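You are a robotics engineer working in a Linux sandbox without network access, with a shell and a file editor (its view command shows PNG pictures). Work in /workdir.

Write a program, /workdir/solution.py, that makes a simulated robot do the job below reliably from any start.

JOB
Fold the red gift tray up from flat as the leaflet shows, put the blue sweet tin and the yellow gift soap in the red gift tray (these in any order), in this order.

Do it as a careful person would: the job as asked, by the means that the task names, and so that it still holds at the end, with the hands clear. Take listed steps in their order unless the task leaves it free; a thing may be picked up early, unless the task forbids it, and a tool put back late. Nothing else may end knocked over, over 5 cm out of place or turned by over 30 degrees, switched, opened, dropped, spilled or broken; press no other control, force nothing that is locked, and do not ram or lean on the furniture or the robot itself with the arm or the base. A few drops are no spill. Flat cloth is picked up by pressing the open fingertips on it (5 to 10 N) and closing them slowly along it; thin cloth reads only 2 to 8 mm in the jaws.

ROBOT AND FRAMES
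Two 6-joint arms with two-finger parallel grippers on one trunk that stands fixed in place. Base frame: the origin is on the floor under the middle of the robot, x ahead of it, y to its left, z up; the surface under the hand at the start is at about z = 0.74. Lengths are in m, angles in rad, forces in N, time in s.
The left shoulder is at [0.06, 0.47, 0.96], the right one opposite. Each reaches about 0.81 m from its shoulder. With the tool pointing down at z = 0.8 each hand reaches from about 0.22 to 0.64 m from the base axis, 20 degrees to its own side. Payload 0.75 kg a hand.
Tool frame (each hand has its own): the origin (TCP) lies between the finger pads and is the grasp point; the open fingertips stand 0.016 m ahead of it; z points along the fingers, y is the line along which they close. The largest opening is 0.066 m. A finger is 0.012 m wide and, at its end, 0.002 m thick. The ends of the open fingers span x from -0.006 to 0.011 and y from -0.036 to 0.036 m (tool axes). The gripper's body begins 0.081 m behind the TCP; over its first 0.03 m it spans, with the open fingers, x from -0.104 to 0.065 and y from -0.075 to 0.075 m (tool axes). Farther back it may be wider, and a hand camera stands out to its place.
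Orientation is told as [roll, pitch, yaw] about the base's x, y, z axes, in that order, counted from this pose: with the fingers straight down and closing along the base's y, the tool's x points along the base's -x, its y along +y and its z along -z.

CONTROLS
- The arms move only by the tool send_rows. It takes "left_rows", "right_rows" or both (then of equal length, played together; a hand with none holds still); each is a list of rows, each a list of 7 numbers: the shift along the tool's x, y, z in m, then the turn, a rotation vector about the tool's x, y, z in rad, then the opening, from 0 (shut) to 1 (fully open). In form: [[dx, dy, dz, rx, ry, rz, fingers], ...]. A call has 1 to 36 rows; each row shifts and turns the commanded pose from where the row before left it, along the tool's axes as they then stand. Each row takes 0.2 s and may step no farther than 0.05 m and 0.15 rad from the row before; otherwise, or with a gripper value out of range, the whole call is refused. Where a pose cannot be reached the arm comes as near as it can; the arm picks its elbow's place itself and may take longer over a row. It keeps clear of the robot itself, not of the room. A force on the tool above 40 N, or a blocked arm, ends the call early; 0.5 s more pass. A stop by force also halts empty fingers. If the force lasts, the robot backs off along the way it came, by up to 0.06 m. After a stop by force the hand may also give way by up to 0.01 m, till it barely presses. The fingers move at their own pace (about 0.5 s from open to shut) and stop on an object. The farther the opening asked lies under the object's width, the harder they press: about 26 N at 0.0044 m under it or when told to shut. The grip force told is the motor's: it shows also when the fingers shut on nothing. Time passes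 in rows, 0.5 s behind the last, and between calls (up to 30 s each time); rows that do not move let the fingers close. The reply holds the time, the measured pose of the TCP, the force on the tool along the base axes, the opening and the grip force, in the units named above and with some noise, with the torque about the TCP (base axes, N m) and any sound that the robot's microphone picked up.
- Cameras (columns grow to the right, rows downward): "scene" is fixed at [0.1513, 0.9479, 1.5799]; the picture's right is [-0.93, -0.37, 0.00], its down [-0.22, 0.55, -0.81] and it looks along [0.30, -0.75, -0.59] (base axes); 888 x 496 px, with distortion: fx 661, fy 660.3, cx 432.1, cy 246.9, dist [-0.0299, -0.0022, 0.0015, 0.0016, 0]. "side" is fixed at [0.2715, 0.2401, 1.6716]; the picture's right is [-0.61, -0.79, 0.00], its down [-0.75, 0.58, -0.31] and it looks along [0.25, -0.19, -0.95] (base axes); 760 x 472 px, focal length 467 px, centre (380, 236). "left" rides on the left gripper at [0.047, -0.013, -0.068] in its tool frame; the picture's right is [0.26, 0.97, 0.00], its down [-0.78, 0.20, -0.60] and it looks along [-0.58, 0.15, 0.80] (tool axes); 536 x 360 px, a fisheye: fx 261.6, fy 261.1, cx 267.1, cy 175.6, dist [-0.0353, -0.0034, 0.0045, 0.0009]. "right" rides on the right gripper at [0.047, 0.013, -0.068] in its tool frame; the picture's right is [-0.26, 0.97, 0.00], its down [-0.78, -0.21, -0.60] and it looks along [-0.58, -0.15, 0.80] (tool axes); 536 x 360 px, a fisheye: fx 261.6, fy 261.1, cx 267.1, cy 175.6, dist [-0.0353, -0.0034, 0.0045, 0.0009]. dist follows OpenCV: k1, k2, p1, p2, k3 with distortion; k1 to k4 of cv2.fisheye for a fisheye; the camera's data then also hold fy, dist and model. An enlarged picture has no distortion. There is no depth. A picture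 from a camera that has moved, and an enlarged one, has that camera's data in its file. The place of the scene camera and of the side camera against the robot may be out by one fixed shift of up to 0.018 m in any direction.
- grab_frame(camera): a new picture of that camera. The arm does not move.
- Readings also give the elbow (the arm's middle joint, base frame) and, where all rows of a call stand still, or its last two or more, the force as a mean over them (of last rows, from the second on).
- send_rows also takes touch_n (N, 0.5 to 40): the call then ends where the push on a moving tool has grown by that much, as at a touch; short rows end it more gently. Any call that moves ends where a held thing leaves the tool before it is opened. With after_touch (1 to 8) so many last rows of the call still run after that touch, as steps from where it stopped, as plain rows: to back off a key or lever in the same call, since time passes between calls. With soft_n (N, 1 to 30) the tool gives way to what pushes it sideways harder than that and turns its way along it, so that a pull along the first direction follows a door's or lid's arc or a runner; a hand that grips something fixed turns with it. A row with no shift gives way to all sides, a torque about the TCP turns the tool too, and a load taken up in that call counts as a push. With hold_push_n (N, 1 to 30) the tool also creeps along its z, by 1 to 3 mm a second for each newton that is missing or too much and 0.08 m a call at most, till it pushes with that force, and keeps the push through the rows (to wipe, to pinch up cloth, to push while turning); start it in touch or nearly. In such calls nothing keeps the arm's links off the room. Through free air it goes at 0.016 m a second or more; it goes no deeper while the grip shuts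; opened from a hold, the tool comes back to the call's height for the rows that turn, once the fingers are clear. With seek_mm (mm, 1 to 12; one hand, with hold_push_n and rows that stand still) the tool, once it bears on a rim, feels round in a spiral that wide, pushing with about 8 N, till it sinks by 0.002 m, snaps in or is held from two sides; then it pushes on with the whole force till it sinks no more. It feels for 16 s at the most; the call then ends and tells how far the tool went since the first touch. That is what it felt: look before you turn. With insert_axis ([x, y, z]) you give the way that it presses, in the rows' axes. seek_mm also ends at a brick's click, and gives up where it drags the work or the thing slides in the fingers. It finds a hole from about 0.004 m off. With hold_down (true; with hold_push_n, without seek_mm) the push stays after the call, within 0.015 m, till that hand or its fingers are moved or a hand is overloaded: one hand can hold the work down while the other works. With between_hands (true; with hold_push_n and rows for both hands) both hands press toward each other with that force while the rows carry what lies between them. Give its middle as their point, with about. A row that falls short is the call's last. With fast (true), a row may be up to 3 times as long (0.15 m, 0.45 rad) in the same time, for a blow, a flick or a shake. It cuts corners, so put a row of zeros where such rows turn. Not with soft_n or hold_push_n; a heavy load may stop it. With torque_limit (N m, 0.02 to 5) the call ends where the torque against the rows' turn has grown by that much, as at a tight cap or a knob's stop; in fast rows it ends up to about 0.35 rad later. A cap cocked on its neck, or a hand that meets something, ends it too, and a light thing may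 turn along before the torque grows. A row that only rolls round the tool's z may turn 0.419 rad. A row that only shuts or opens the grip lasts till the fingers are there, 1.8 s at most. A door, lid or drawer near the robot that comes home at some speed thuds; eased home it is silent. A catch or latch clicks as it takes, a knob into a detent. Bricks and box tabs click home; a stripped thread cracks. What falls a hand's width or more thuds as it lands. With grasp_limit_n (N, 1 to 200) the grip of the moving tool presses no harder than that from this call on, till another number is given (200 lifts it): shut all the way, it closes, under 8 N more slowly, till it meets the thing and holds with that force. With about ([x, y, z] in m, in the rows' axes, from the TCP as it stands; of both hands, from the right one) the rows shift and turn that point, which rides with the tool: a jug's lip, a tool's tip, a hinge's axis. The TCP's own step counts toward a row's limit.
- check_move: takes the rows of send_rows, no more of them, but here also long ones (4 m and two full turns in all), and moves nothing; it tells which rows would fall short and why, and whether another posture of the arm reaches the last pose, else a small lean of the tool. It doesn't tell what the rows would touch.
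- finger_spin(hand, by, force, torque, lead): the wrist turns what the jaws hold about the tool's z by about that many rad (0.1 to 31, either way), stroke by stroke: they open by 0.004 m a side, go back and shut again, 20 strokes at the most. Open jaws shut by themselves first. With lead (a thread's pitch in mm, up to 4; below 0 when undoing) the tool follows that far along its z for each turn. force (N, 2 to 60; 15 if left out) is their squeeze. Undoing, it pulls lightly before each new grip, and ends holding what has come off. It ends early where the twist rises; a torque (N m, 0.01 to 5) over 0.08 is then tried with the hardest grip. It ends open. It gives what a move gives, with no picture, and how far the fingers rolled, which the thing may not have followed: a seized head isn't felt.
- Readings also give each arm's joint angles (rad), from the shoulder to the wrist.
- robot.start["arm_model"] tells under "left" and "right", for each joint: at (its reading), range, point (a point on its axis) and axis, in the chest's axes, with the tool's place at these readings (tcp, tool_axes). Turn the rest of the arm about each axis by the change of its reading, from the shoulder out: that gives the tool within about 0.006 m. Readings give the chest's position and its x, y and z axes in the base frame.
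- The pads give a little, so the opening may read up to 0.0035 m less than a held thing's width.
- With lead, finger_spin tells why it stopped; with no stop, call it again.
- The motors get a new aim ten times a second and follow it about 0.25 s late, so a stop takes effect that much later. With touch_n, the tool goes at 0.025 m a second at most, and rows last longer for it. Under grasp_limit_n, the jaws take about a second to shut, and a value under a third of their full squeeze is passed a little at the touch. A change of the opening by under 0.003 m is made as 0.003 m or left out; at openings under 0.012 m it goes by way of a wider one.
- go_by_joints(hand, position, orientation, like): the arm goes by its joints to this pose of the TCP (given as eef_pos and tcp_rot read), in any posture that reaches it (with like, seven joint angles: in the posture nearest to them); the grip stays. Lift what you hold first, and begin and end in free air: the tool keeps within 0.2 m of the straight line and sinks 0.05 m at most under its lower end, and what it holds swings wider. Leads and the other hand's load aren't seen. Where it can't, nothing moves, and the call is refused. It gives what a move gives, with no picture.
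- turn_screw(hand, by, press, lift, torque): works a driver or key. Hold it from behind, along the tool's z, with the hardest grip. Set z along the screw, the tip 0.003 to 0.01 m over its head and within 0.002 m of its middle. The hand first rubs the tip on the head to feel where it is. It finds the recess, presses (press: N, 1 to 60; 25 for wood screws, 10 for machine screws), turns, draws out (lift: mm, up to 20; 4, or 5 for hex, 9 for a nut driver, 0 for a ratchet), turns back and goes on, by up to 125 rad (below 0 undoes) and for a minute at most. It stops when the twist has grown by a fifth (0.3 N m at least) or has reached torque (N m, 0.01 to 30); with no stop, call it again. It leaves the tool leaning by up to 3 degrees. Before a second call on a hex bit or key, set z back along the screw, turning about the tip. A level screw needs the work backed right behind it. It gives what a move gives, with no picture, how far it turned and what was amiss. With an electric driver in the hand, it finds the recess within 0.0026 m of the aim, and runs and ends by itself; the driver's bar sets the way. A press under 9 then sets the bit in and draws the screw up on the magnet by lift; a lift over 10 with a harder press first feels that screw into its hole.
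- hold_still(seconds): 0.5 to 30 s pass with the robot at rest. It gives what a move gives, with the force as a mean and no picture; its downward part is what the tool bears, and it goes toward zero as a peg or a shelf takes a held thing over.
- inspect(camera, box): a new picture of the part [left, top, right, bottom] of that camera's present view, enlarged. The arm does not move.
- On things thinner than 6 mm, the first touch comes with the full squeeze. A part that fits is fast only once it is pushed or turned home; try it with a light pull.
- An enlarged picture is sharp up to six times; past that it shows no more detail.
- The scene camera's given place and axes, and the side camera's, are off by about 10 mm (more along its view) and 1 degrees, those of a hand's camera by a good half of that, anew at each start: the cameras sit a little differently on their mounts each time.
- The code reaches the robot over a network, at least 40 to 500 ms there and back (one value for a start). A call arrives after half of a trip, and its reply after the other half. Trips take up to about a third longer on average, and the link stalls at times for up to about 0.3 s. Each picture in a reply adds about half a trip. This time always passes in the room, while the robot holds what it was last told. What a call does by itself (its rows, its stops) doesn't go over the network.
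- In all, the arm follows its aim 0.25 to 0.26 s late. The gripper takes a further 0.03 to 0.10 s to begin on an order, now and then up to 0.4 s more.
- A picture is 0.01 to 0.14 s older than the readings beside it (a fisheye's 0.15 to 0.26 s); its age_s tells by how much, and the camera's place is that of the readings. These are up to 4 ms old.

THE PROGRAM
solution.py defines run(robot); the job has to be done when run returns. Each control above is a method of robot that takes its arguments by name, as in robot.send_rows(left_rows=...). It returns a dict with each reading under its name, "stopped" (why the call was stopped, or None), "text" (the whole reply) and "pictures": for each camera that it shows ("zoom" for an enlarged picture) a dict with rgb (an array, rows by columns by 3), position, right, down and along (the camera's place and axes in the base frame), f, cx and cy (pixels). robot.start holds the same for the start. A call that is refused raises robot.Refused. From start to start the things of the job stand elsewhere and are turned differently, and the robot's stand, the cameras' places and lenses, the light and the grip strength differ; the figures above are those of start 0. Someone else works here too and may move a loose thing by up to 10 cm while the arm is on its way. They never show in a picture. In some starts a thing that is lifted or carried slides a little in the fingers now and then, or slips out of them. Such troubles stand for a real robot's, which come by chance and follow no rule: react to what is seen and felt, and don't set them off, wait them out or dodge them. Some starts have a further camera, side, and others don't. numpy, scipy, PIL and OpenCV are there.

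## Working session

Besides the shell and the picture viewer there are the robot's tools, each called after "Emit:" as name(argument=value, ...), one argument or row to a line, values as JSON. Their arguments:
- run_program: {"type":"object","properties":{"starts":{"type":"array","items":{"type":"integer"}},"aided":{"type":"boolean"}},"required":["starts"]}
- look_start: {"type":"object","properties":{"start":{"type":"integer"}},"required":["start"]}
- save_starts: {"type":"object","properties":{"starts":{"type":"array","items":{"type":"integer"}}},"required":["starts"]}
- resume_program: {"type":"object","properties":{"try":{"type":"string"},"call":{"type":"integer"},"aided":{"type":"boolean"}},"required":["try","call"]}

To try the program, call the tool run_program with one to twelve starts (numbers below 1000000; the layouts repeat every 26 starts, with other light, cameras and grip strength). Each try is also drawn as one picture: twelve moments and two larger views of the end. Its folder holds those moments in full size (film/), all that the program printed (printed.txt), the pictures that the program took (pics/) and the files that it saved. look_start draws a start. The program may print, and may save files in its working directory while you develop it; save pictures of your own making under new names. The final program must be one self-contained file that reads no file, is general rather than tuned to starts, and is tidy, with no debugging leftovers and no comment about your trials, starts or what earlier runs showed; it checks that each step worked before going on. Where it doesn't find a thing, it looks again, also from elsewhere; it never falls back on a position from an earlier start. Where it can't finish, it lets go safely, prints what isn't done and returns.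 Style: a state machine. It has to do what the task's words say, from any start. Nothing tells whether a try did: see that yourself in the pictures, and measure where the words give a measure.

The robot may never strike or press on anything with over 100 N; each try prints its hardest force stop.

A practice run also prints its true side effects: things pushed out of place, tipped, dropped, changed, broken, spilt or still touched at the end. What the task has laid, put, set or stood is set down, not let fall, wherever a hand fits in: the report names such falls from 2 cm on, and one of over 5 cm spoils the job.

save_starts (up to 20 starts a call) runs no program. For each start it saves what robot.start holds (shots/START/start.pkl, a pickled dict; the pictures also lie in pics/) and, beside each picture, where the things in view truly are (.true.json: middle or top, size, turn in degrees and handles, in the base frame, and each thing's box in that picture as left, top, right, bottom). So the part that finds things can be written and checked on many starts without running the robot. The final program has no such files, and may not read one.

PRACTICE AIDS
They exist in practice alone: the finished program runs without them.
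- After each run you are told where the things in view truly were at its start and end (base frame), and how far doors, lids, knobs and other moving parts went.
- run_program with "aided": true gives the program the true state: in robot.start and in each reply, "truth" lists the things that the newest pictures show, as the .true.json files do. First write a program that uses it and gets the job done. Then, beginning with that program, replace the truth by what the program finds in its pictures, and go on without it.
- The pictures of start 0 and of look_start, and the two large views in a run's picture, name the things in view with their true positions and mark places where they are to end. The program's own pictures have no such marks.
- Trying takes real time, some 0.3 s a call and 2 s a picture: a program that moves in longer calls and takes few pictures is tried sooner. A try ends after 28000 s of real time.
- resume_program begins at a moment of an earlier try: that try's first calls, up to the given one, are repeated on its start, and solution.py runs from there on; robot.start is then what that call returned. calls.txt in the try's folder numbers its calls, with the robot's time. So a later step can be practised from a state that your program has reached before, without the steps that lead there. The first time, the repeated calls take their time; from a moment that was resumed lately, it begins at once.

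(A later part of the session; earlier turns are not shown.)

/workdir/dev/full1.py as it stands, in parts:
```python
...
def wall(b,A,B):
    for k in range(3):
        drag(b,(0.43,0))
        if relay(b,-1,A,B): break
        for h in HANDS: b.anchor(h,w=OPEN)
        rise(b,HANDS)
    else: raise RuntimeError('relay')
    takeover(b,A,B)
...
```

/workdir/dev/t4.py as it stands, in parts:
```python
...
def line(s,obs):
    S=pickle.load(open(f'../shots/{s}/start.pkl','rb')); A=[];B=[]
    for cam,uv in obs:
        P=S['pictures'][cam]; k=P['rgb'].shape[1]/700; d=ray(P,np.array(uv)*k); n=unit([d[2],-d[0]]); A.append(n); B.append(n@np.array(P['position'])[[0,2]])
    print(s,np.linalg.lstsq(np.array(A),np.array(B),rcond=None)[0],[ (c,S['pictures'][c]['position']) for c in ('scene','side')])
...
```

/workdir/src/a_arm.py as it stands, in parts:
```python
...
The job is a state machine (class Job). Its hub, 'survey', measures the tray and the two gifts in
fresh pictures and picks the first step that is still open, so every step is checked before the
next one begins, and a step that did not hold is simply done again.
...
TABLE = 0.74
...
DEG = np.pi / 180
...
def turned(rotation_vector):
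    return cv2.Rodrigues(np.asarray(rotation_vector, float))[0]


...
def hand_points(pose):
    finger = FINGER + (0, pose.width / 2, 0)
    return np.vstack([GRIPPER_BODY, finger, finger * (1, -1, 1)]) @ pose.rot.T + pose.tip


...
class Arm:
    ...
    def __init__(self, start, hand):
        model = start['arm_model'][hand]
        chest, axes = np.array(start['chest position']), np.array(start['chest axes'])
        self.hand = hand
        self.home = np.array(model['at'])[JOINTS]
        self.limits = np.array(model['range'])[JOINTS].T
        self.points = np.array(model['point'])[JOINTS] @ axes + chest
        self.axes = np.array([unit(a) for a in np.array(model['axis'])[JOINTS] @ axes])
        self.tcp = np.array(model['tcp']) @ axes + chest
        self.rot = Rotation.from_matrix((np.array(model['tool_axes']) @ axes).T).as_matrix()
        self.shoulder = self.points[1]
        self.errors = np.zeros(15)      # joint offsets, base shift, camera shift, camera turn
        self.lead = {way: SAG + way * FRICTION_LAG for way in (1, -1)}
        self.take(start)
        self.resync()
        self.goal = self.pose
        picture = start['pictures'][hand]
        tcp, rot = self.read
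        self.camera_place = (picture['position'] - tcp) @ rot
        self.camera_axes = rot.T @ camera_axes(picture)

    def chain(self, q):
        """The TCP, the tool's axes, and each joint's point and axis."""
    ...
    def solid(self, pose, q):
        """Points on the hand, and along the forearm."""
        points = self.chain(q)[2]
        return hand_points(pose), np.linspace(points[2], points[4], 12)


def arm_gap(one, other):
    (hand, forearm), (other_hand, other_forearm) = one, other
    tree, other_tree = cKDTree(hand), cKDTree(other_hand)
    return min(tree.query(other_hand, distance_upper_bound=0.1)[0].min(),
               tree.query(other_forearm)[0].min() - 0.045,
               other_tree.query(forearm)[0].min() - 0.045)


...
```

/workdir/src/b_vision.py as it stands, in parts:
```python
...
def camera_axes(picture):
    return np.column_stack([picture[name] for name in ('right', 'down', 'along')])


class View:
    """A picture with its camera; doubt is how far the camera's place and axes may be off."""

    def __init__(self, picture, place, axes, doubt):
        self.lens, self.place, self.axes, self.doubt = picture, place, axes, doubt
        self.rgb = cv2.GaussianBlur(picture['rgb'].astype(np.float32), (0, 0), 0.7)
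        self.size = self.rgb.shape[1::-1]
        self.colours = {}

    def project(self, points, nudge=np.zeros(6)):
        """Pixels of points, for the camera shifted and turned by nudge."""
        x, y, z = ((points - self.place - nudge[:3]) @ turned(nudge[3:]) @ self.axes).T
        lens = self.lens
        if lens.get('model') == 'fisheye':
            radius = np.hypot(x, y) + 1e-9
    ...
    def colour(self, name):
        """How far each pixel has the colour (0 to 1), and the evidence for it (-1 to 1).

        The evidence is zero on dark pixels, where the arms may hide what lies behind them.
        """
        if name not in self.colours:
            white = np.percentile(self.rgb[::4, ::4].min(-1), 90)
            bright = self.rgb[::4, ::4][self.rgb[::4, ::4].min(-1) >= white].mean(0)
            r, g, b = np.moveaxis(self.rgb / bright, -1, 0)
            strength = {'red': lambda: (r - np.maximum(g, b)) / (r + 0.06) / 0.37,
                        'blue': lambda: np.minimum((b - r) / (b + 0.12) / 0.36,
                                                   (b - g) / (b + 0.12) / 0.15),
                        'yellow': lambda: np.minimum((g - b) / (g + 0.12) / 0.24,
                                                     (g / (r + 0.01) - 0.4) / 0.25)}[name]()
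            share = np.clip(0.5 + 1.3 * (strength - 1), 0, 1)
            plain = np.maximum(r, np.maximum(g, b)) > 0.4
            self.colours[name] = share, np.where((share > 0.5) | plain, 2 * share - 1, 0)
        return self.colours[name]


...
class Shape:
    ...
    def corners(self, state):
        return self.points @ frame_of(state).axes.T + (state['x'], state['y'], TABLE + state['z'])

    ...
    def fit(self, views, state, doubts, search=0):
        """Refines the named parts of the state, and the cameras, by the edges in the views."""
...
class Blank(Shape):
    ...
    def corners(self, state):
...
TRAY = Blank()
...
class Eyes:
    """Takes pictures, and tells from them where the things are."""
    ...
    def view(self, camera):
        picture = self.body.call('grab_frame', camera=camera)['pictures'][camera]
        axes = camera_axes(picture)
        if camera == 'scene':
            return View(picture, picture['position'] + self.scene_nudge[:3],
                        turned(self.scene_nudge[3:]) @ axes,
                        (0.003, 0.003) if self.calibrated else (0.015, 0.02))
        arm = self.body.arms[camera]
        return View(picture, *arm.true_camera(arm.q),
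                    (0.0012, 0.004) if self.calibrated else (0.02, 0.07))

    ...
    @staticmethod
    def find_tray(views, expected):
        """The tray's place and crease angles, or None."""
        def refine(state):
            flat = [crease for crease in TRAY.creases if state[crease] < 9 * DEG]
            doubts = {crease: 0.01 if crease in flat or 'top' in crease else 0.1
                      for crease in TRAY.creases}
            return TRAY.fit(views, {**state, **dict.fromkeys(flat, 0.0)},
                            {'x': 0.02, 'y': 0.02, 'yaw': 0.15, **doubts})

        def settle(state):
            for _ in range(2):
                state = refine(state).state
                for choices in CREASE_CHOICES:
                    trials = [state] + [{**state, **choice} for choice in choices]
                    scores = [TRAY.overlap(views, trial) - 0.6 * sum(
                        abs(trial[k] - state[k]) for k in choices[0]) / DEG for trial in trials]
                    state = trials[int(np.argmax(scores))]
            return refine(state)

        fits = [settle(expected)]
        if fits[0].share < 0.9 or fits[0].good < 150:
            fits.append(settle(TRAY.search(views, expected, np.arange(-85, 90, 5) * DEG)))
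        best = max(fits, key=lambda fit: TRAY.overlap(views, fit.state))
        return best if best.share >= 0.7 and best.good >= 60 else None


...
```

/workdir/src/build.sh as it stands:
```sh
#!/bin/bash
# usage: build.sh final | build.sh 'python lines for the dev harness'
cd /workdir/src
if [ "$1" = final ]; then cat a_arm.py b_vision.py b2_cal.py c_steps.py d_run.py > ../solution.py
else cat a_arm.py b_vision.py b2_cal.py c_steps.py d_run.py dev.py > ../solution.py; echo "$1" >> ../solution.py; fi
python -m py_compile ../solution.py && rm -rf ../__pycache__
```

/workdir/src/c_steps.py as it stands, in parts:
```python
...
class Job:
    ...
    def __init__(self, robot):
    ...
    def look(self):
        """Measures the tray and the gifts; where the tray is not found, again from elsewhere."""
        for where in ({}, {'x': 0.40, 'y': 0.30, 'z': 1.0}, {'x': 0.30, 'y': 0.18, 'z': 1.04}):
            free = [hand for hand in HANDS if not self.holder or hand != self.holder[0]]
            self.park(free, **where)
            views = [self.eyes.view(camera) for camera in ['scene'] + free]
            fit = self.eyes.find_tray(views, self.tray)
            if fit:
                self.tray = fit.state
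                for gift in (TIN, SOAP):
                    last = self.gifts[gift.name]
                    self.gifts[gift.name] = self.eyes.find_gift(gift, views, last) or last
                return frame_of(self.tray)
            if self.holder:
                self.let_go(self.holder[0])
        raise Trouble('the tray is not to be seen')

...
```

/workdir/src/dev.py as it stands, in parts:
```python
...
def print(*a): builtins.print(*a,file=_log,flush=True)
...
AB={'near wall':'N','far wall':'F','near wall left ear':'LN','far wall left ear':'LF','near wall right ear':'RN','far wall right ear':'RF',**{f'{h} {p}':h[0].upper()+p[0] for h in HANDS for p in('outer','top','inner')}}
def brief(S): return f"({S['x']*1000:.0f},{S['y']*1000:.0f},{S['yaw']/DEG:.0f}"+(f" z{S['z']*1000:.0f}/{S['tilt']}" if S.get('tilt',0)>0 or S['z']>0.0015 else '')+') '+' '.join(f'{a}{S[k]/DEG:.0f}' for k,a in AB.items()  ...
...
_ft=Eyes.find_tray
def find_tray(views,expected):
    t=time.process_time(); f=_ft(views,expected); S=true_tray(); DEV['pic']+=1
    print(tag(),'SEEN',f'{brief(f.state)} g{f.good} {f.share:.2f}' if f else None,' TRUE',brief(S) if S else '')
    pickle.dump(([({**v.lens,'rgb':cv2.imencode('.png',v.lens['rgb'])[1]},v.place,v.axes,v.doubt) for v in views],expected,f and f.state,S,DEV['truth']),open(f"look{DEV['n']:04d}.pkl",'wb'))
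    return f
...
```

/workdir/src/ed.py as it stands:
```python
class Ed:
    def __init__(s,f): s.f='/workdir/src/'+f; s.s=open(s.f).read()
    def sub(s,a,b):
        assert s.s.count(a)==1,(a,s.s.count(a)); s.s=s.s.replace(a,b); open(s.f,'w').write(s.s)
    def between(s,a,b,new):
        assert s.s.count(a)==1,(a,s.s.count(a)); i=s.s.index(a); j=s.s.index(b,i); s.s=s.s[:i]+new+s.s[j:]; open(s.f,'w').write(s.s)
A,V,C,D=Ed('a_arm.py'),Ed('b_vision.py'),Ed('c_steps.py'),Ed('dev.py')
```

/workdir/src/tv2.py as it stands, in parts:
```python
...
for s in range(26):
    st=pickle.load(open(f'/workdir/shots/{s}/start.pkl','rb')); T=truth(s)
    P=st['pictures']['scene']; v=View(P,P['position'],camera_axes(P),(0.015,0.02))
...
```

View /workdir/pics/a.png

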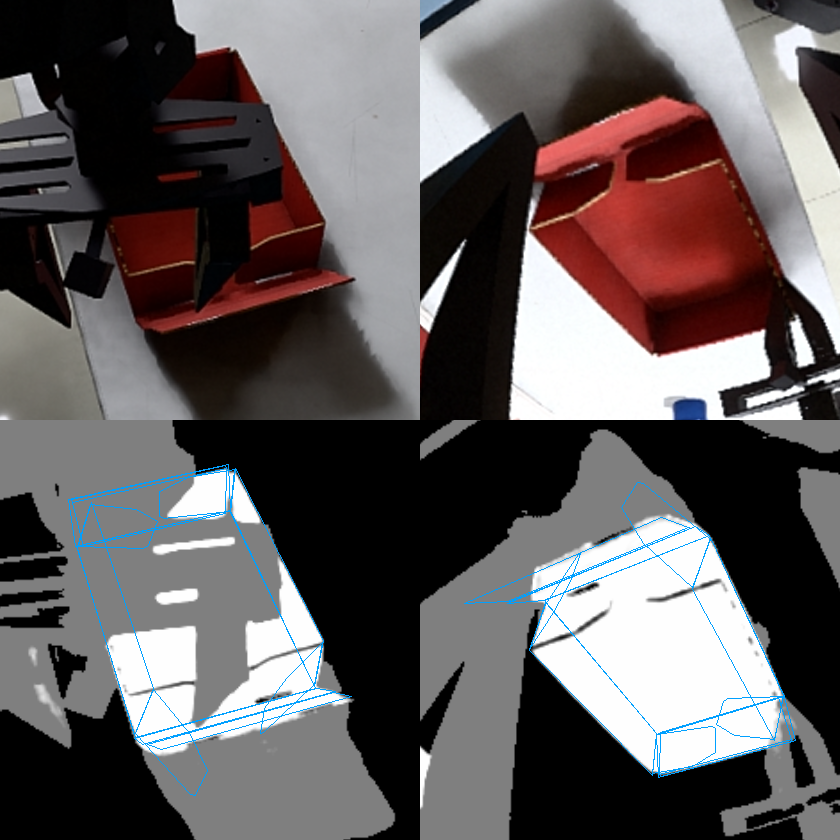

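```bash
cd /workdir/src; cat > e.py <<'E'
from ed import *
A.sub("""def arm_gap(one, other):""","""    def bulk(self):
        \"\"\"Balls (x, y, z, radius) that together hold the whole arm.\"\"\"
        points, pose = self.chain(self.q)[2], self.pose
        joints = [*points[[1, 2, 4]], pose.tip - 0.15 * pose.rot[:, 2]]
        links = np.vstack([np.linspace(a, b, 14) for a, b in zip(joints, joints[1:])])
        return np.vstack([np.pad(links, ((0, 0), (0, 1)), constant_values=0.065),
                          np.pad(hand_points(pose)[::2], ((0, 0), (0, 1)), constant_values=0.016)])


def arm_gap(one, other):""")
A.sub("np.linspace(points[2], points[4], 12)\n\n\n","np.linspace(points[2], points[4], 12)\n\n")
V.sub("""    def __init__(self, picture, place, axes, doubt):""","""    def __init__(self, picture, place, axes, doubt, balls):""")
V.sub("""        self.colours = {}
""","""        self.colours = {}
        self.arms = np.zeros(self.size[::-1], np.uint8)     # where the arms may hide the view
        balls = balls[(balls[:, :3] - place) @ axes[:, 2] > balls[:, 3] + 0.01]
        radii = picture['f'] * balls[:, 3] / ((balls[:, :3] - place) @ axes[:, 2]) + 4
        for pixel, radius in zip(self.project(balls[:, :3]).astype(int).tolist(), radii):
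            cv2.circle(self.arms, pixel, int(radius), 1, -1)
""")
V.sub("The evidence is zero on dark pixels, where the arms may hide what lies behind them.","The evidence is zero on pixels that are too dark to tell, or may show an arm.")
V.sub("np.maximum(g, b)) > 0.4\n","np.maximum(g, b)) > np.where(self.arms, 0.4, 0.09)\n")
V.sub("""        axes = camera_axes(picture)
""","""        balls = np.vstack([arm.bulk() for arm in self.body.arms.values()])
""")
V.sub("turned(self.scene_nudge[3:]) @ axes,","turned(self.scene_nudge[3:]) @ camera_axes(picture),")
V.sub("else (0.015, 0.02))","else (0.015, 0.02), balls)")
V.sub("else (0.02, 0.07))","else (0.02, 0.07), balls)")
V.sub("- 0.6 * sum(","- 2 * sum(")
D.sub("v.place,v.axes,v.doubt) for v in views]","v.place,v.axes,v.doubt,np.vstack([a.bulk() for a in DEV['job'].arms.values()]).astype(np.float32)) for v in views]")
E
python e.py; cat > tv4.py <<'E'
import sys,pickle,glob,io,os
exec(''.join(open(f).read() for f in('a_arm.py','b_vision.py','b2_cal.py','c_steps.py')))
exec('\n'.join(l for l in open('dev.py').read().split('\n') if l.startswith(('AB=','def brief'))))
class U(pickle.Unpickler):
    def persistent_load(s,k): return globals().get(k)
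def load(f):
    vs,exp,st,S,tr=pickle.load(open(f,'rb'))
    if len(vs[0])==4:
        s=pickle.load(open(os.path.dirname(f)+'/states.pkl','rb')); n=int(f[-8:-4])
        if n not in s: return None
        b=np.vstack([a.bulk() for a in U(io.BytesIO(s[n])).load()[0].arms.values()]); vs=[(*v,b) for v in vs]
    return [View({**l,'rgb':cv2.imdecode(l['rgb'],1)},*r) for l,*r in vs],exp,st,S,tr
def draw(views,st,out='/workdir/pics/a.png',col='red',size=330):
    rows=[]
    for v in views:
        c=TRAY.corners(st); px=v.project(c); m=(px.min(0)+px.max(0))/2; h=np.ptp(px,axis=0).max()/2+25; k=size/2/h
        M=np.array([[k,0,-k*(m[0]-h)],[0,k,-k*(m[1]-h)]])
        a=cv2.warpAffine(v.lens['rgb'],M,(size,size),flags=cv2.INTER_CUBIC); e=cv2.warpAffine(((v.colour(col)[1]+1)*127).astype(np.uint8),M,(size,size)); e=np.dstack([e]*3)
        for l in TRAY.loops: cv2.polylines(e,[((px[l]-m+h)*k).astype(np.int32)],True,(0,160,255),1)
        rows.append(np.vstack([a,e]))
    cv2.imwrite(out,np.hstack(rows)[...,::-1])
def one(f):
    r=load(f)
    if not r: return
    views,exp,st,S,tr=r; fit=Eyes.find_tray(views,exp)
    if not fit: return f[8:]+' NONE'
    if not S: return f"{f[8:]} {brief(fit.state)} g{fit.good} {fit.share:.2f}"
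    bad={AB[k]:round((fit.state[k]-S.get(k,0))/DEG) for k in AB if abs(fit.state[k]-S.get(k,0))>7.5*DEG}
    return f"{f[8:-4]} {bad} g{fit.good} {fit.share:.2f}" if bad or fit.share<0.9 else ''
if __name__=='__main__':
    if len(sys.argv)==2:
        views,exp,st,S,tr=load(sys.argv[1]); st=Eyes.find_tray(views,exp).state; draw(views,st); print(brief(exp),'|',brief(st),'|',S and brief(S))
    else:
        import multiprocessing as mp; cv2.setNumThreads(1)
        r=[x for x in mp.Pool().map(one,sys.argv[1:]) if x is not None]; print(len(r)); print('\n'.join(x for x in r if x))
E
nproc; export OMP_NUM_THREADS=1 OPENBLAS_NUM_THREADS=1; python tv4.py ../runs/063_start1/look0281.pkl; time python tv4.py ../runs/057*/look*.pkl ../runs/06*/look*.pkl
```

```text
2
(393,-18,1) N81 F85 LN90 LF89 RN80 RF88 Lo86 Lt90 Li90 Ro45 | (394,-17,-0) N82 F86 LN86 LF79 RN80 RF88 Lo88 Lt90 Li90 Ro49 | (392,-20,0) N88 F85 LN90 LF90 RN89 RF89 Lo90 Lt85 Li94 Ro47
35
057_start1/look0191 {'N': 17} g284 0.98
057_start1/look0214 {'RN': -9} g309 1.00
057_start1/look0226 {'RN': -9} g309 1.00
057_start5/look0229 {'LN': 14} g329 0.98
057_start5/look0241 {'LN': 18} g342 0.98
057_start8/look0193 {} g461 0.86
062_start1/look0239 {'RN': -9} g302 0.96
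062_start1/look0258 {'RN': -11} g603 0.95
062_start1/look0279 {'RN': -16} g605 0.97
063_start1/look0259 {'LF': -8, 'RN': -9} g308 0.94
063_start1/look0281 {'LF': -11, 'RN': -9} g350 0.93
real	0m30.182s
user	0m53.781s
sys	0m0.460s
```

View /workdir/pics/a.png

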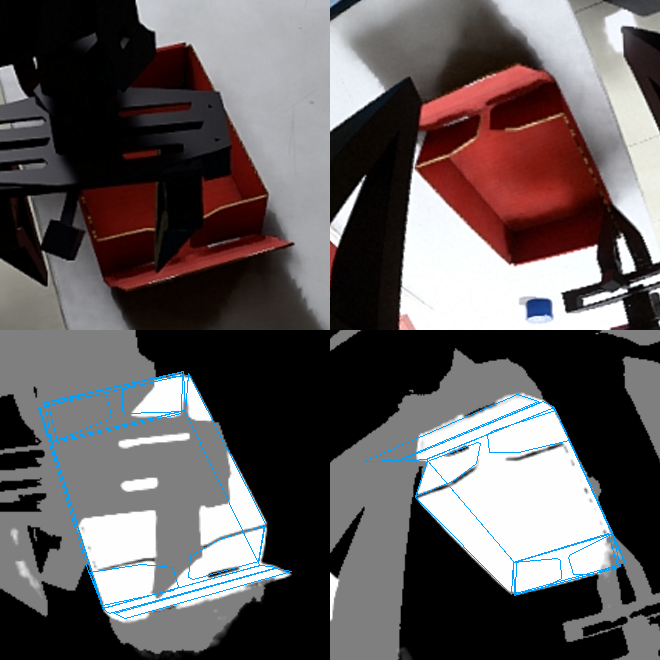

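```bash
cd /workdir/src; cat > e.py <<'E'
from ed import *
V.between("    def find_tray(views, expected):","        def settle(state):",'''    def find_tray(views, expected, held=False):
        """The tray's place and crease angles, or None; held tells that a hand has the near wall."""
        def refine(state):
            known = {crease: 0.0 for crease in TRAY.creases if state[crease] < 9 * DEG}
            known.update({crease: rest * DEG for crease in TRAY.creases for rest in (0, 88)
                          if 'ear' in crease.split() and abs(state[crease] - rest * DEG) < 20 * DEG})
            known.update({'near wall': 85 * DEG} if held else {})
            doubts = {crease: 0.01 if crease in known or 'top' in crease else 0.1
                      for crease in TRAY.creases}
            return TRAY.fit(views, {**state, **known}, {'x': 0.02, 'y': 0.02, 'yaw': 0.15, **doubts})

''')
C.sub("fit = self.eyes.find_tray(views, self.tray)","fit = self.eyes.find_tray(views, self.tray, bool(self.holder))")
D.sub("def find_tray(views,expected):","def find_tray(views,expected,held=False):")
D.sub("f=_ft(views,expected)","f=_ft(views,expected,held)")
D.sub(" for v in views],expected,"," for v in views],{**expected,'held':held},")
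E
python e.py; sed -i "s/Eyes.find_tray(views,exp)/Eyes.find_tray(views,exp,exp.pop('held',False))/g" tv4.py; ./build.sh "RESUME=[('063_start1',259),('057_start5',276)]
STOP=lambda j:DEV['t']>1300 or j.tries[j.state]>2 and j.state[0]!='survey'"; python tv4.py ../runs/063_start1/look0281.pkl
```

```text
(393,-18,1) N81 F85 LN90 LF89 RN80 RF88 Lo86 Lt90 Li90 Ro45 | (394,-17,-0) N82 F86 LN88 LF88 RN88 RF88 Lo87 Lt90 Li90 Ro49 | (392,-20,0) N88 F85 LN90 LF90 RN89 RF89 Lo90 Lt85 Li94 Ro47
```

Emit:
resume_program(
  try="063_start1",
  call=259,
  aided=true,
)

```text
start 1: the program ran to its end; ended at 850 s after 101 calls; force stops 0; side effects: none; picture: runs/064_start1/film.png
truly, at the start (base frame, m): red gift tray middle [0.446, 0.099, 0.741], turned 52.0 degrees; blue sweet tin middle [0.534, 0.347, 0.76], turned -130.0 degrees; red gift tray inside top [0.443, 0.101, 0.742], turned 52.0 degrees; yellow gift soap middle [0.546, -0.254, 0.756], turned -120.0 degrees; red gift tray right back ear middle [0.456, 0.264, 0.741], turned to 0.0 degrees (shut 90.0, open 0.0); red gift tray right inner wall middle [0.563, 0.246, 0.741], turned to 0.0 degrees (shut 90.0, open 0.0); red gift tray right wall top middle [0.546, 0.224, 0.741], turned to 0.0 degrees (shut 90.0, open 0.0); red gift tray left inner wall middle [0.329, -0.048, 0.741], turned to 0.0 degrees (shut 90.0, open 0.0); red gift tray right outer wall middle [0.528, 0.202, 0.741], turned to 0.0 degrees (shut 90.0, open 0.0); red gift tray left wall top middle [0.346, -0.027, 0.741], turned to 0.0 degrees (shut 90.0, open 0.0); red gift tray left outer wall middle [0.364, -0.004, 0.741], turned to 0.0 degrees (shut 90.0, open 0.0); red gift tray left front ear middle [0.437,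 -0.066, 0.741], turned to 0.0 degrees (shut 90.0, open 0.0); red gift tray left back ear middle [0.287, 0.053, 0.741], turned to 0.0 degrees (shut 90.0, open 0.0); red gift tray back wall middle [0.37, 0.159, 0.741], turned to 0.0 degrees (shut 90.0, open 0.0); red gift tray right front ear middle [0.605, 0.145, 0.741], turned to 0.0 degrees (shut 90.0, open 0.0); red gift tray front wall middle [0.522, 0.038, 0.741], turned to 0.0 degrees (shut 90.0, open 0.0)
truly, at the end (base frame, m): red gift tray middle [0.394, -0.022, 0.741], turned 90.0 degrees; blue sweet tin middle [0.396, 0.023, 0.762], turned 153.0 degrees; red gift tray inside top [0.39, -0.022, 0.742], turned 90.0 degrees; yellow gift soap middle [0.519, -0.333, 0.756], turned 180.0 degrees; red gift tray left wall top middle [0.394, -0.126, 0.793], turned to 84.8 degrees (shut 90.0, open 0.0); red gift tray left back ear middle [0.353, -0.126, 0.767], turned to 89.6 degrees (shut 90.0, open 0.0); red gift tray left outer wall middle [0.394, -0.128, 0.767], turned to 89.5 degrees (shut 90.0, open 0.0); red gift tray left inner wall middle [0.394, -0.123, 0.768], turned to 94.4 degrees (shut 90.0, open 0.0); red gift tray right wall top middle [0.395, 0.081, 0.793], turned to 85.0 degrees (shut 90.0, open 0.0); red gift tray left front ear middle [0.436, -0.126, 0.768], turned to 89.6 degrees (shut 90.0, open 0.0); red gift tray right outer wall middle [0.395, 0.084, 0.767], turned to 89.5 degrees (shut 90.0, open 0.0); red gift tray right inner wall middle [0.395, 0.079, 0.768], turned to 94.2 degrees (shut 90.0, open 0.0); red gift tray right front ear middle [0.436, 0.081, 0.768], turned to 89.6 degrees (shut 90.0, open 0.0); red gift tray back wall middle [0.322, -0.022, 0.767], turned to 87.1 degrees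 (shut 90.0, open 0.0); red gift tray front wall middle [0.468, -0.023, 0.767], turned to 84.8 degrees (shut 90.0, open 0.0)
truly, parts that move: red gift tray right back ear turns from 90 (shut) to 0 (open) degrees: 0 at the start, 0 to 99.3 on the way, 89.6 at the end; red gift tray right inner wall turns from 90 (shut) to 0 (open) degrees: 0 at the start, 0 to 104.6 on the way, 94.2 at the end; red gift tray right wall top turns from 90 (shut) to 0 (open) degrees: 0 at the start, 0 to 101.2 on the way, 85 at the end; red gift tray left inner wall turns from 90 (shut) to 0 (open) degrees: 0 at the start, 0 to 103.4 on the way, 94.4 at the end; red gift tray right outer wall turns from 90 (shut) to 0 (open) degrees: 0 at the start, 0 to 90.7 on the way, 89.5 at the end; red gift tray left wall top turns from 90 (shut) to 0 (open) degrees: 0 at the start, -0.1 to 103.5 on the way, 84.8 at the end; red gift tray left outer wall turns from 90 (shut) to 0 (open) degrees: 0 at the start, 0 to 90.6 on the way, 89.5 at the end; red gift tray left front ear turns from 90 (shut) to 0 (open) degrees: 0 at the start, 0 to 92 on the way, 89.6 at the end
```

```bash
cd /workdir; W=200 ./lg 064
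```

```text
RESUMED 063_start1 259
[259 0s] STATE raise_end right
[266 657s] SEEN (394,20,1) N92 F86 LN88 LF88 RN88 RF88 Lo89 Lt90 Li90 0.99  TRUE (392,16,1) N88 F85 LN90 LF90 RN88 RF88 Lo90 Lt85 Li94
[271 670s] SEEN (392,-19,1) N85 F85 LN88 LF88 RN88 RF88 Lo85 Lt90 Li90 0.89  TRUE (392,-22,0 z3/2) N85 F85 LN90 LF90 RN88 RF88 Lo89 Lt85 Li94
[281 705s] SEEN (393,-18,-0) N84 F86 LN88 LF88 RN88 RF88 Lo88 Lt90 Li90 Ro49 0.92  TRUE (391,-21,0) N88 F85 LN90 LF90 RN89 RF89 Lo90 Lt85 Li94 Ro47
[281 705s] STATE roll_end right
   EXTRA 286 ['LOST']
   EXTRA 289 ['LOST']
   EXTRA 291 ['LOST']
[302 753s] SEEN (397,-17,-0) N85 F86 LN88 LF88 RN88 RF88 Lo86 Lt90 Li90 Ro90 Rt90 Ri90 0.99  TRUE (394,-20,0) N87 F85 LN90 LF90 RN90 RF90 Lo90 Lt85 Li94 Ro90 Rt85 Ri94
[302 753s] STATE put_in blue sweet tin
[309 764s] SEEN (396,-18,-0) N90 F86 LN88 LF88 RN88 RF88 Lo88 Lt90 Li90 Ro86 Rt90 Ri90 0.99  TRUE (394,-22,0) N87 F85 LN90 LF90 RN90 RF90 Lo90 Lt85 Li94 Ro90 Rt85 Ri94
[320 780s] SEEN (397,-20,-0) N96 F86 LN88 LF88 RN88 RF88 Lo85 Lt90 Li90 Ro90 Rt90 Ri90 0.97  TRUE (394,-22,0) N87 F85 LN90 LF90 RN90 RF90 Lo90 Lt85 Li94 Ro90 Rt85 Ri94
[329 796s] SEEN (397,-19,-0) N90 F86 LN88 LF88 RN88 RF88 Lo88 Lt90 Li90 Ro86 Rt90 Ri90 0.98  TRUE (394,-22,0) N87 F85 LN90 LF90 RN90 RF90 Lo90 Lt85 Li94 Ro90 Rt85 Ri94
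[329 796s] STATE put_in blue sweet tin
put_in blue sweet tin: the blue sweet tin is not to be seen
[360 850s] SEEN (397,-19,-0) N89 F86 LN88 LF88 RN88 RF88 Lo88 Lt90 Li90 Ro86 Rt90 Ri90 0.98  TRUE (394,-22,0) N87 F85 LN90 LF90 RN90 RF90 Lo90 Lt85 Li94 Ro90 Rt85 Ri94
[360 850s] STATE put_in blue sweet tin
stopped
[360 850s] END (394,-22,0) N87 F85 LN90 LF90 RN90 RF90 Lo90 Lt85 Li94 Ro90 Rt85 Ri94
```

```bash
cd /workdir/src; python - <<'E'
import sys; sys.argv=['x']
exec(open('tv4.py').read().split("if __name__")[0])
views,exp,st,S,tr=load('../runs/064_start1/look0329.pkl'); draw(views,st,col='blue',size=300)
E
cd ..; ./lg 064 303 326 | sed 's/N8. F85.*Ri94//'
```

```text
303 free_hands:944 let_go (394,-22,0)  |l -69,59,31 e3,-1,4 F1,-2,1 w0.9
304 free_hands:944 let_go (394,-22,0)  |l -69,59,31 e3,-1,4 F-2,2,1 w34.8
305 free_hands:944 let_go (394,-22,0)  |l -71,62,97 e2,2,-3 F0,1,-7 w34.8
306 look:986 park (394,-22,0)  |l -93,271,190 e1,-1,0 F5,-4,0 w66.0
[309 764s] SEEN (396,-18,-0) N90 F86 LN88 LF88 RN88 RF88 Lo88 Lt90 Li90 Ro86 Rt90 Ri90 g620 0.99 TRUE (394,-22,0) N87 F85 LN90 LF90 RN90 RF90 Lo90 Lt85 Li94 Ro90 Rt85 Ri9
310 pick_up:1323 fly (394,-22,0)  |l 84,387,104 e-3,-2,2 F-8,2,0 w66.0
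 gift blue 0.536 0.350 err [2. 3.]
313 pick_up:1329 fly (394,-22,0)  |l 141,371,68 e-1,-1,1 F-10,2,0 w66.0
 gift blue 0.542 0.357 err [ 8. 10.]
316 pick_up:1334 (394,-22,0)  |l 142,370,10 e-1,-2,-2 F0,0,-1 w66.0
317 pick_up:1335 grip (394,-22,0)  |l 142,370,10 e0,-2,-2 F2,0,0 w53.2
[320 780s] SEEN (397,-20,-0) N96 F86 LN88 LF88 RN88 RF88 Lo85 Lt90 Li90 Ro90 Rt90 Ri90 g341 0.97 TRUE (394,-22,0) N87 F85 LN90 LF90 RN90 RF90 Lo90 Lt85 Li94 Ro90 Rt85 Ri9
321 carry:1348 fly (394,-22,0)  |l 5,48,88 e2,1,3 F-5,7,0 w53.2
322 carry:1352 (394,-22,0)  |l 5,46,15 e2,0,1 F3,-4,5 w53.0
323 carry:1354 let_go (394,-22,0)  |l 5,46,15 e0,0,0 F-2,3,0 w53.0
324 carry:1354 let_go (394,-22,0)  |l 5,46,15 e0,0,0 F-6,6,0 w66.0
325 carry:1354 let_go (394,-22,0)  |l 6,48,93 e1,2,-7 F0,0,-7 w66.0
326 look:986 park (394,-22,0)  |l -93,269,190 e1,-3,0 F6,-6,1 w66.0
[329 796s] SEEN (397,-19,-0) N90 F86 LN88 LF88 RN88 RF88 Lo88 Lt90 Li90 Ro86 Rt90 Ri90 g581 0.98 TRUE (394,-22,0) N87 F85 LN90 LF90 RN90 RF90 Lo90 Lt85 Li94 Ro90 Rt85 Ri9
 gift blue None err False
[329 796s] STATE put_in blue sweet tin
```

View /workdir/pics/a.png

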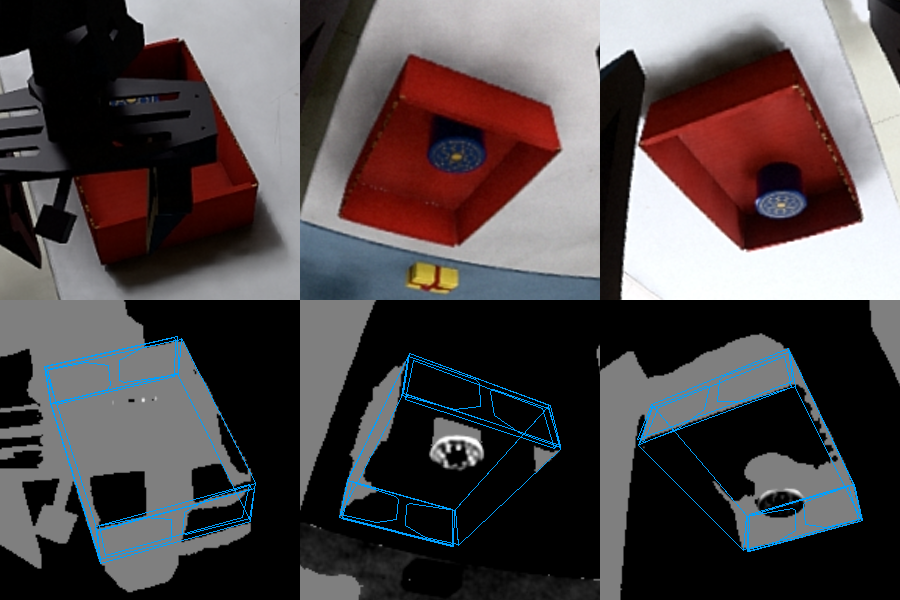

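```bash
cd /workdir; for r in 057_start1 057_start5 057_start8; do echo $r; grep '^   gift' runs/$r/log.txt | awk '{print $2,$3,$4,$6,$7,$8}' | uniq -c | tr '\n' ';' | cut -c1-900; echo; done; ls shots | tr '\n' ' '; python - <<'E'
import json,glob,numpy as np
for s in range(26):
    f=glob.glob(f'/workdir/shots/{s}/pics/*scene*.true.json')
    if not f: continue
    j=json.load(open(f[0])); j=j if isinstance(j,list) else j['things'] if 'things' in j else list(j.values())[0]
    g={t['name']:t for t in j}
    print(s,[(n[:4],np.round(np.array(g[n].get('centre',g[n].get('middle'))[:2])*1000).astype(int).tolist()) for n in('red gift tray','blue sweet tin','yellow gift soap') if n in g],g['red gift tray'].get('yaw'),end=' | ' if s%2==0 else '\n')
E
```

```text
057_start1
      1 yellow 0.548 -0.253 [2. 1.] ;      1 yellow 0.548 -0.252 [2. 2.] ;      1 blue 0.541 0.362 [ 7. 15.];      2 blue 0.542 0.362 [ 8. 15.];

057_start5
      1 blue 0.680 0.249 [17. -4.] ;      1 yellow 0.493 -0.236 [5. 0.] ;      1 yellow None err   ;      2 blue 0.680 0.249 [17. -4.] ;      1 blue 0.679 0.250 [16. -3.] ;      1 blue 0.680 0.250 [17. -3.] ;      1 blue 0.679 0.249 [16. -4.] ;      1 blue 0.680 0.249 [17. -4.] ;      1 blue 0.680 0.250 [17. -3.] ;      1 blue 0.682 0.258 [19. 5.] ;      1 blue 0.683 0.259 [20. 6.] ;      1 blue 0.682 0.258 [19. 5.] ;      1 blue 0.679 0.249 [16. -4.] ;      3 blue 0.681 0.248 [18. -5.] ;

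057_start8
      1 blue 0.697 0.225 [18. 4.] ;      1 yellow 0.574 -0.244 [13. 2.] ;      1 yellow 0.573 -0.245 [12. 1.] ;      1 yellow None err   ;      1 blue 0.697 0.225 [18. 4.] ;      1 blue 0.696 0.225 [17. 4.] ;      1 blue 0.696 0.224 [17. 3.] ;      2 blue 0.696 0.225 [17. 4.] ;      2 blue 0.697 0.225 [18. 4.] ;

0 1 10 11 12 13 14 15 16 17 18 19 2 20 21 22 23 24 25 3 4 5 6 7 8 9 0 [('red ', [483, 43]), ('blue', [573, 367]), ('yell', [567, -242])] 62.0 | 1 [('red ', [446, 99]), ('blue', [534, 347]), ('yell', [546, -254])] 52.0
2 [('red ', [494, -47]), ('blue', [491, 455]), ('yell', [352, -235])] -66.0 | 3 [('red ', [461, 9]), ('blue', [555, 299]), ('yell', [382, -340])] 65.0
4 [('red ', [444, -26]), ('blue', [352, 346]), ('yell', [500, -300])] -85.0 | 5 [('red ', [389, 203]), ('blue', [663, 253]), ('yell', [488, -236])] 93.0
6 [('red ', [441, 51]), ('blue', [336, 292]), ('yell', [600, -286])] -99.0 | 7 [('red ', [448, 26]), ('blue', [605, 329]), ('yell', [438, -288])] 64.0
8 [('red ', [419, 28]), ('blue', [679, 221]), ('yell', [561, -246])] 112.0 | 9 [('red ', [512, 10]), ('blue', [377, 364]), ('yell', [574, -252])] 97.0
10 [('red ', [468, 2]), ('blue', [470, 285]), ('yell', [650, -247])] -63.0 | 11 [('red ', [457, 44]), ('blue', [377, 342]), ('yell', [423, -266])] -112.0
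12 [('red ', [510, 26]), ('blue', [564, 328]), ('yell', [491, -285])] -111.0 | 13 [('red ', [415, 46]), ('blue', [499, 298]), ('yell', [445, -271])] 86.0
14 [('red ', [493, -24]), ('blue', [584, 344]), ('yell', [573, -347])] 87.0 | 15 [('red ', [423, -59]), ('blue', [380, 304]), ('yell', [556, -272])] 74.0
16 [('red ', [378, 65]), ('blue', [320, 310]), ('yell', [533, -311])] -79.0 | 17 [('red ', [392, -25]), ('blue', [639, 362]), ('yell', [583, -303])] 64.0
18 [('red ', [496, -23]), ('blue', [486, 326]), ('yell', [374, -319])] -99.0 | 19 [('red ', [443, 82]), ('blue', [425, 378]), ('yell', [454, -305])] -120.0
20 [('red ', [435, -52]), ('blue', [473, 297]), ('yell', [550, -261])] -108.0 | 21 [('red ', [458, -27]), ('blue', [501, 298]), ('yell', [572, -307])] 78.0
22 [('red ', [430, 105]), ('blue', [422, 409]), ('yell', [392, -262])] 102.0 | 23 [('red ', [464, 36]), ('blue', [606, 354]), ('yell', [452, -261])] 103.0
24 [('red ', [432, 44]), ('blue', [612, 344]), ('yell', [473, -312])] 98.0 | 25 [('red ', [464, -35]), ('blue', [528, 317]), ('yell', [530, -327])] 77.0
```

```bash
cd /workdir; ls runs/064_start1/pics | grep png | grep -E '^3(0[89]|1[0-9])|^0(4[89]|5[0-9])' | tr '\n' ' '; ls runs/064_start1/pics | wc -l;  ls runs/064_start1/pics | head -5; ./lg 057_start5 49 56 | cut -c1-60;  ls runs/057_start5/pics | grep png | sed -n 20,40p | tr '\n' ' '; cat dev/mont.py
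```

```text
312_scene.png 313_left.png 314_right.png 318_scene.png 319_right.png 66
307_left.json
307_left.png
312_scene.json
312_scene.png
313_left.json
49 pick_up:1307 fly (389,203,3) |r 80,-505,106 e-1,2,4 F-9,-
 gift yellow 0.493 -0.236 err [5. 0.]
52 pick_up:1313 fly (389,203,3) |r 81,-443,69 e0,0,2 F-6,-4,
 gift yellow None err False
55 pick_up:1318 (389,203,3) |r 81,-443,12 e0,1,0 F-6,-4,0 w6
56 pick_up:1319 grip (389,203,3) |r 81,-442,12 e0,2,0 F2,2,0
038_right.png 040_right.png 043_right.png 045_right.png 048_right.png 050_right.png 053_right.png 055_right.png 058_scene.png 059_left.png 060_right.png 062_right.png 064_scene.png 066_right.png 067_scene.png 080_scene.png 081_left.png 082_right.png 090_scene.png 091_left.png 092_right.png import sys
from PIL import Image
def mont(files,cols=2,out='/workdir/pics/a.png',w=None):
    ims=[Image.open(f).convert('RGB') for f in files]
    if w: ims=[m.resize((w,int(m.size[1]*w/m.size[0])),Image.LANCZOS) for m in ims]
    W=max(m.size[0] for m in ims); H=max(m.size[1] for m in ims); r=(len(ims)+cols-1)//cols
    M=Image.new('RGB',(W*cols,H*r))
    for i,m in enumerate(ims): M.paste(m,(W*(i%cols),H*(i//cols)))
    M.save(out)
if __name__=='__main__': mont(sys.argv[3:],int(sys.argv[1]),w=int(sys.argv[2]) or None)
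```

```bash
cd /workdir; ls runs/064_start1/pics | grep png | tr '\n' ' '; P=runs/064_start1/pics; L=($(ls $P/*left.png)); python dev/mont.py 2 536 ${L[3]} ${L[4]} runs/057_start5/pics/062_right.png runs/057_start5/pics/066_right.png; echo ${L[3]} ${L[4]}
```

```text
307_left.png 312_scene.png 313_left.png 314_right.png 318_scene.png 319_right.png 329_scene.png 330_right.png 351_scene.png 352_right.png 357_scene.png 358_left.png 359_right.png 361_left.png 362_scene.png 364_left.png 365_scene.png 369_scene.png 370_right.png 377_scene.png 378_left.png 379_right.png 381_scene.png 382_left.png 385_scene.png 386_left.png 389_scene.png 390_right.png 393_scene.png 394_right.png 408_scene.png 409_left.png 410_right.png runs/064_start1/pics/361_left.png runs/064_start1/pics/364_left.png
```

View /workdir/pics/a.png

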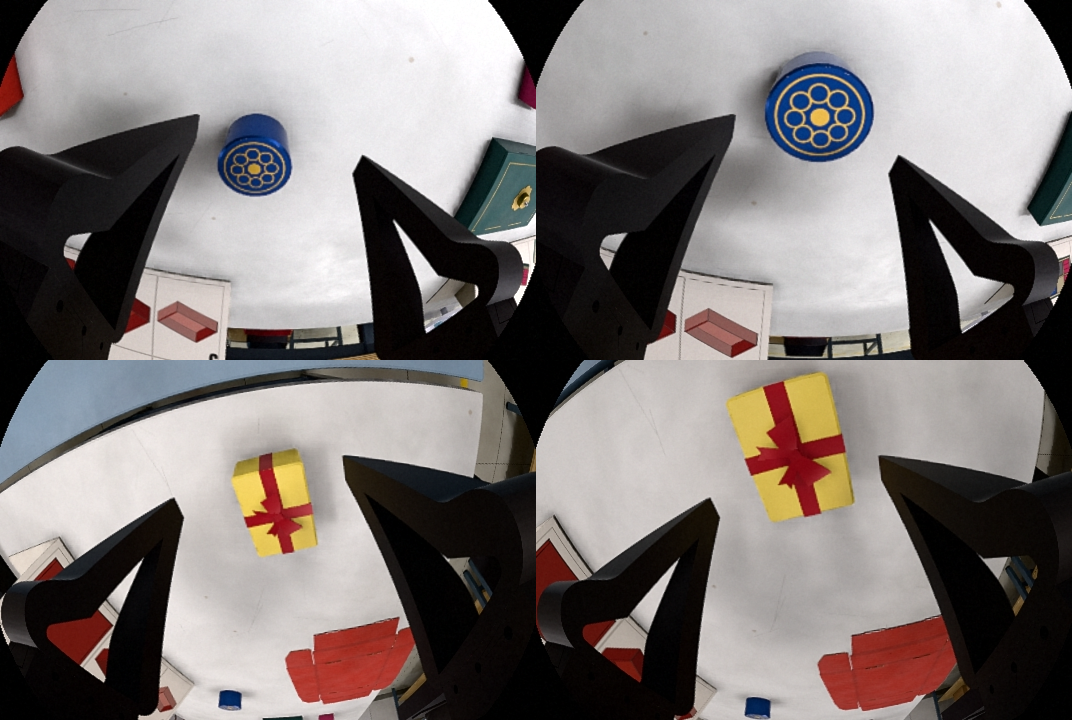

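```bash
cd /workdir/src; python - <<'E'
import pickle
exec(open('a_arm.py').read()+open('b_vision.py').read())
out=[]
for s in (5,8,10,17,0,2):
    st=pickle.load(open(f'/workdir/shots/{s}/start.pkl','rb')); p=st['pictures'].get('side') or st['pictures']['scene']
    v=View(p,p['position'],camera_axes(p),(0,0),np.zeros((0,4)))
    xs=np.arange(900,200,-3)/1000; ys=np.arange(600,-500,-3)/1000
    g=np.stack(np.meshgrid(xs,ys,TABLE,indexing='ij'),-1).reshape(-1,3); px=v.project(g).reshape(len(xs),-1,2)
    im=cv2.remap(p['rgb'],px.astype(np.float32),None,cv2.INTER_LINEAR)
    for x in(800,600,400): cv2.line(im,(0,(900-x)//3),(400,(900-x)//3),(0,200,0))
    for y in(400,200,0,-200,-400): cv2.line(im,((600-y)//3,0),((600-y)//3,400),(0,200,0))
    cv2.putText(im,f"{s} {'side' in st['pictures']}",(2,14),0,.5,(255,0,255)); out.append(im)
cv2.imwrite('/workdir/pics/a.png',np.vstack([np.hstack(out[:3]),np.hstack(out[3:])])[...,::-1])
E
```

```text
(no output)
```

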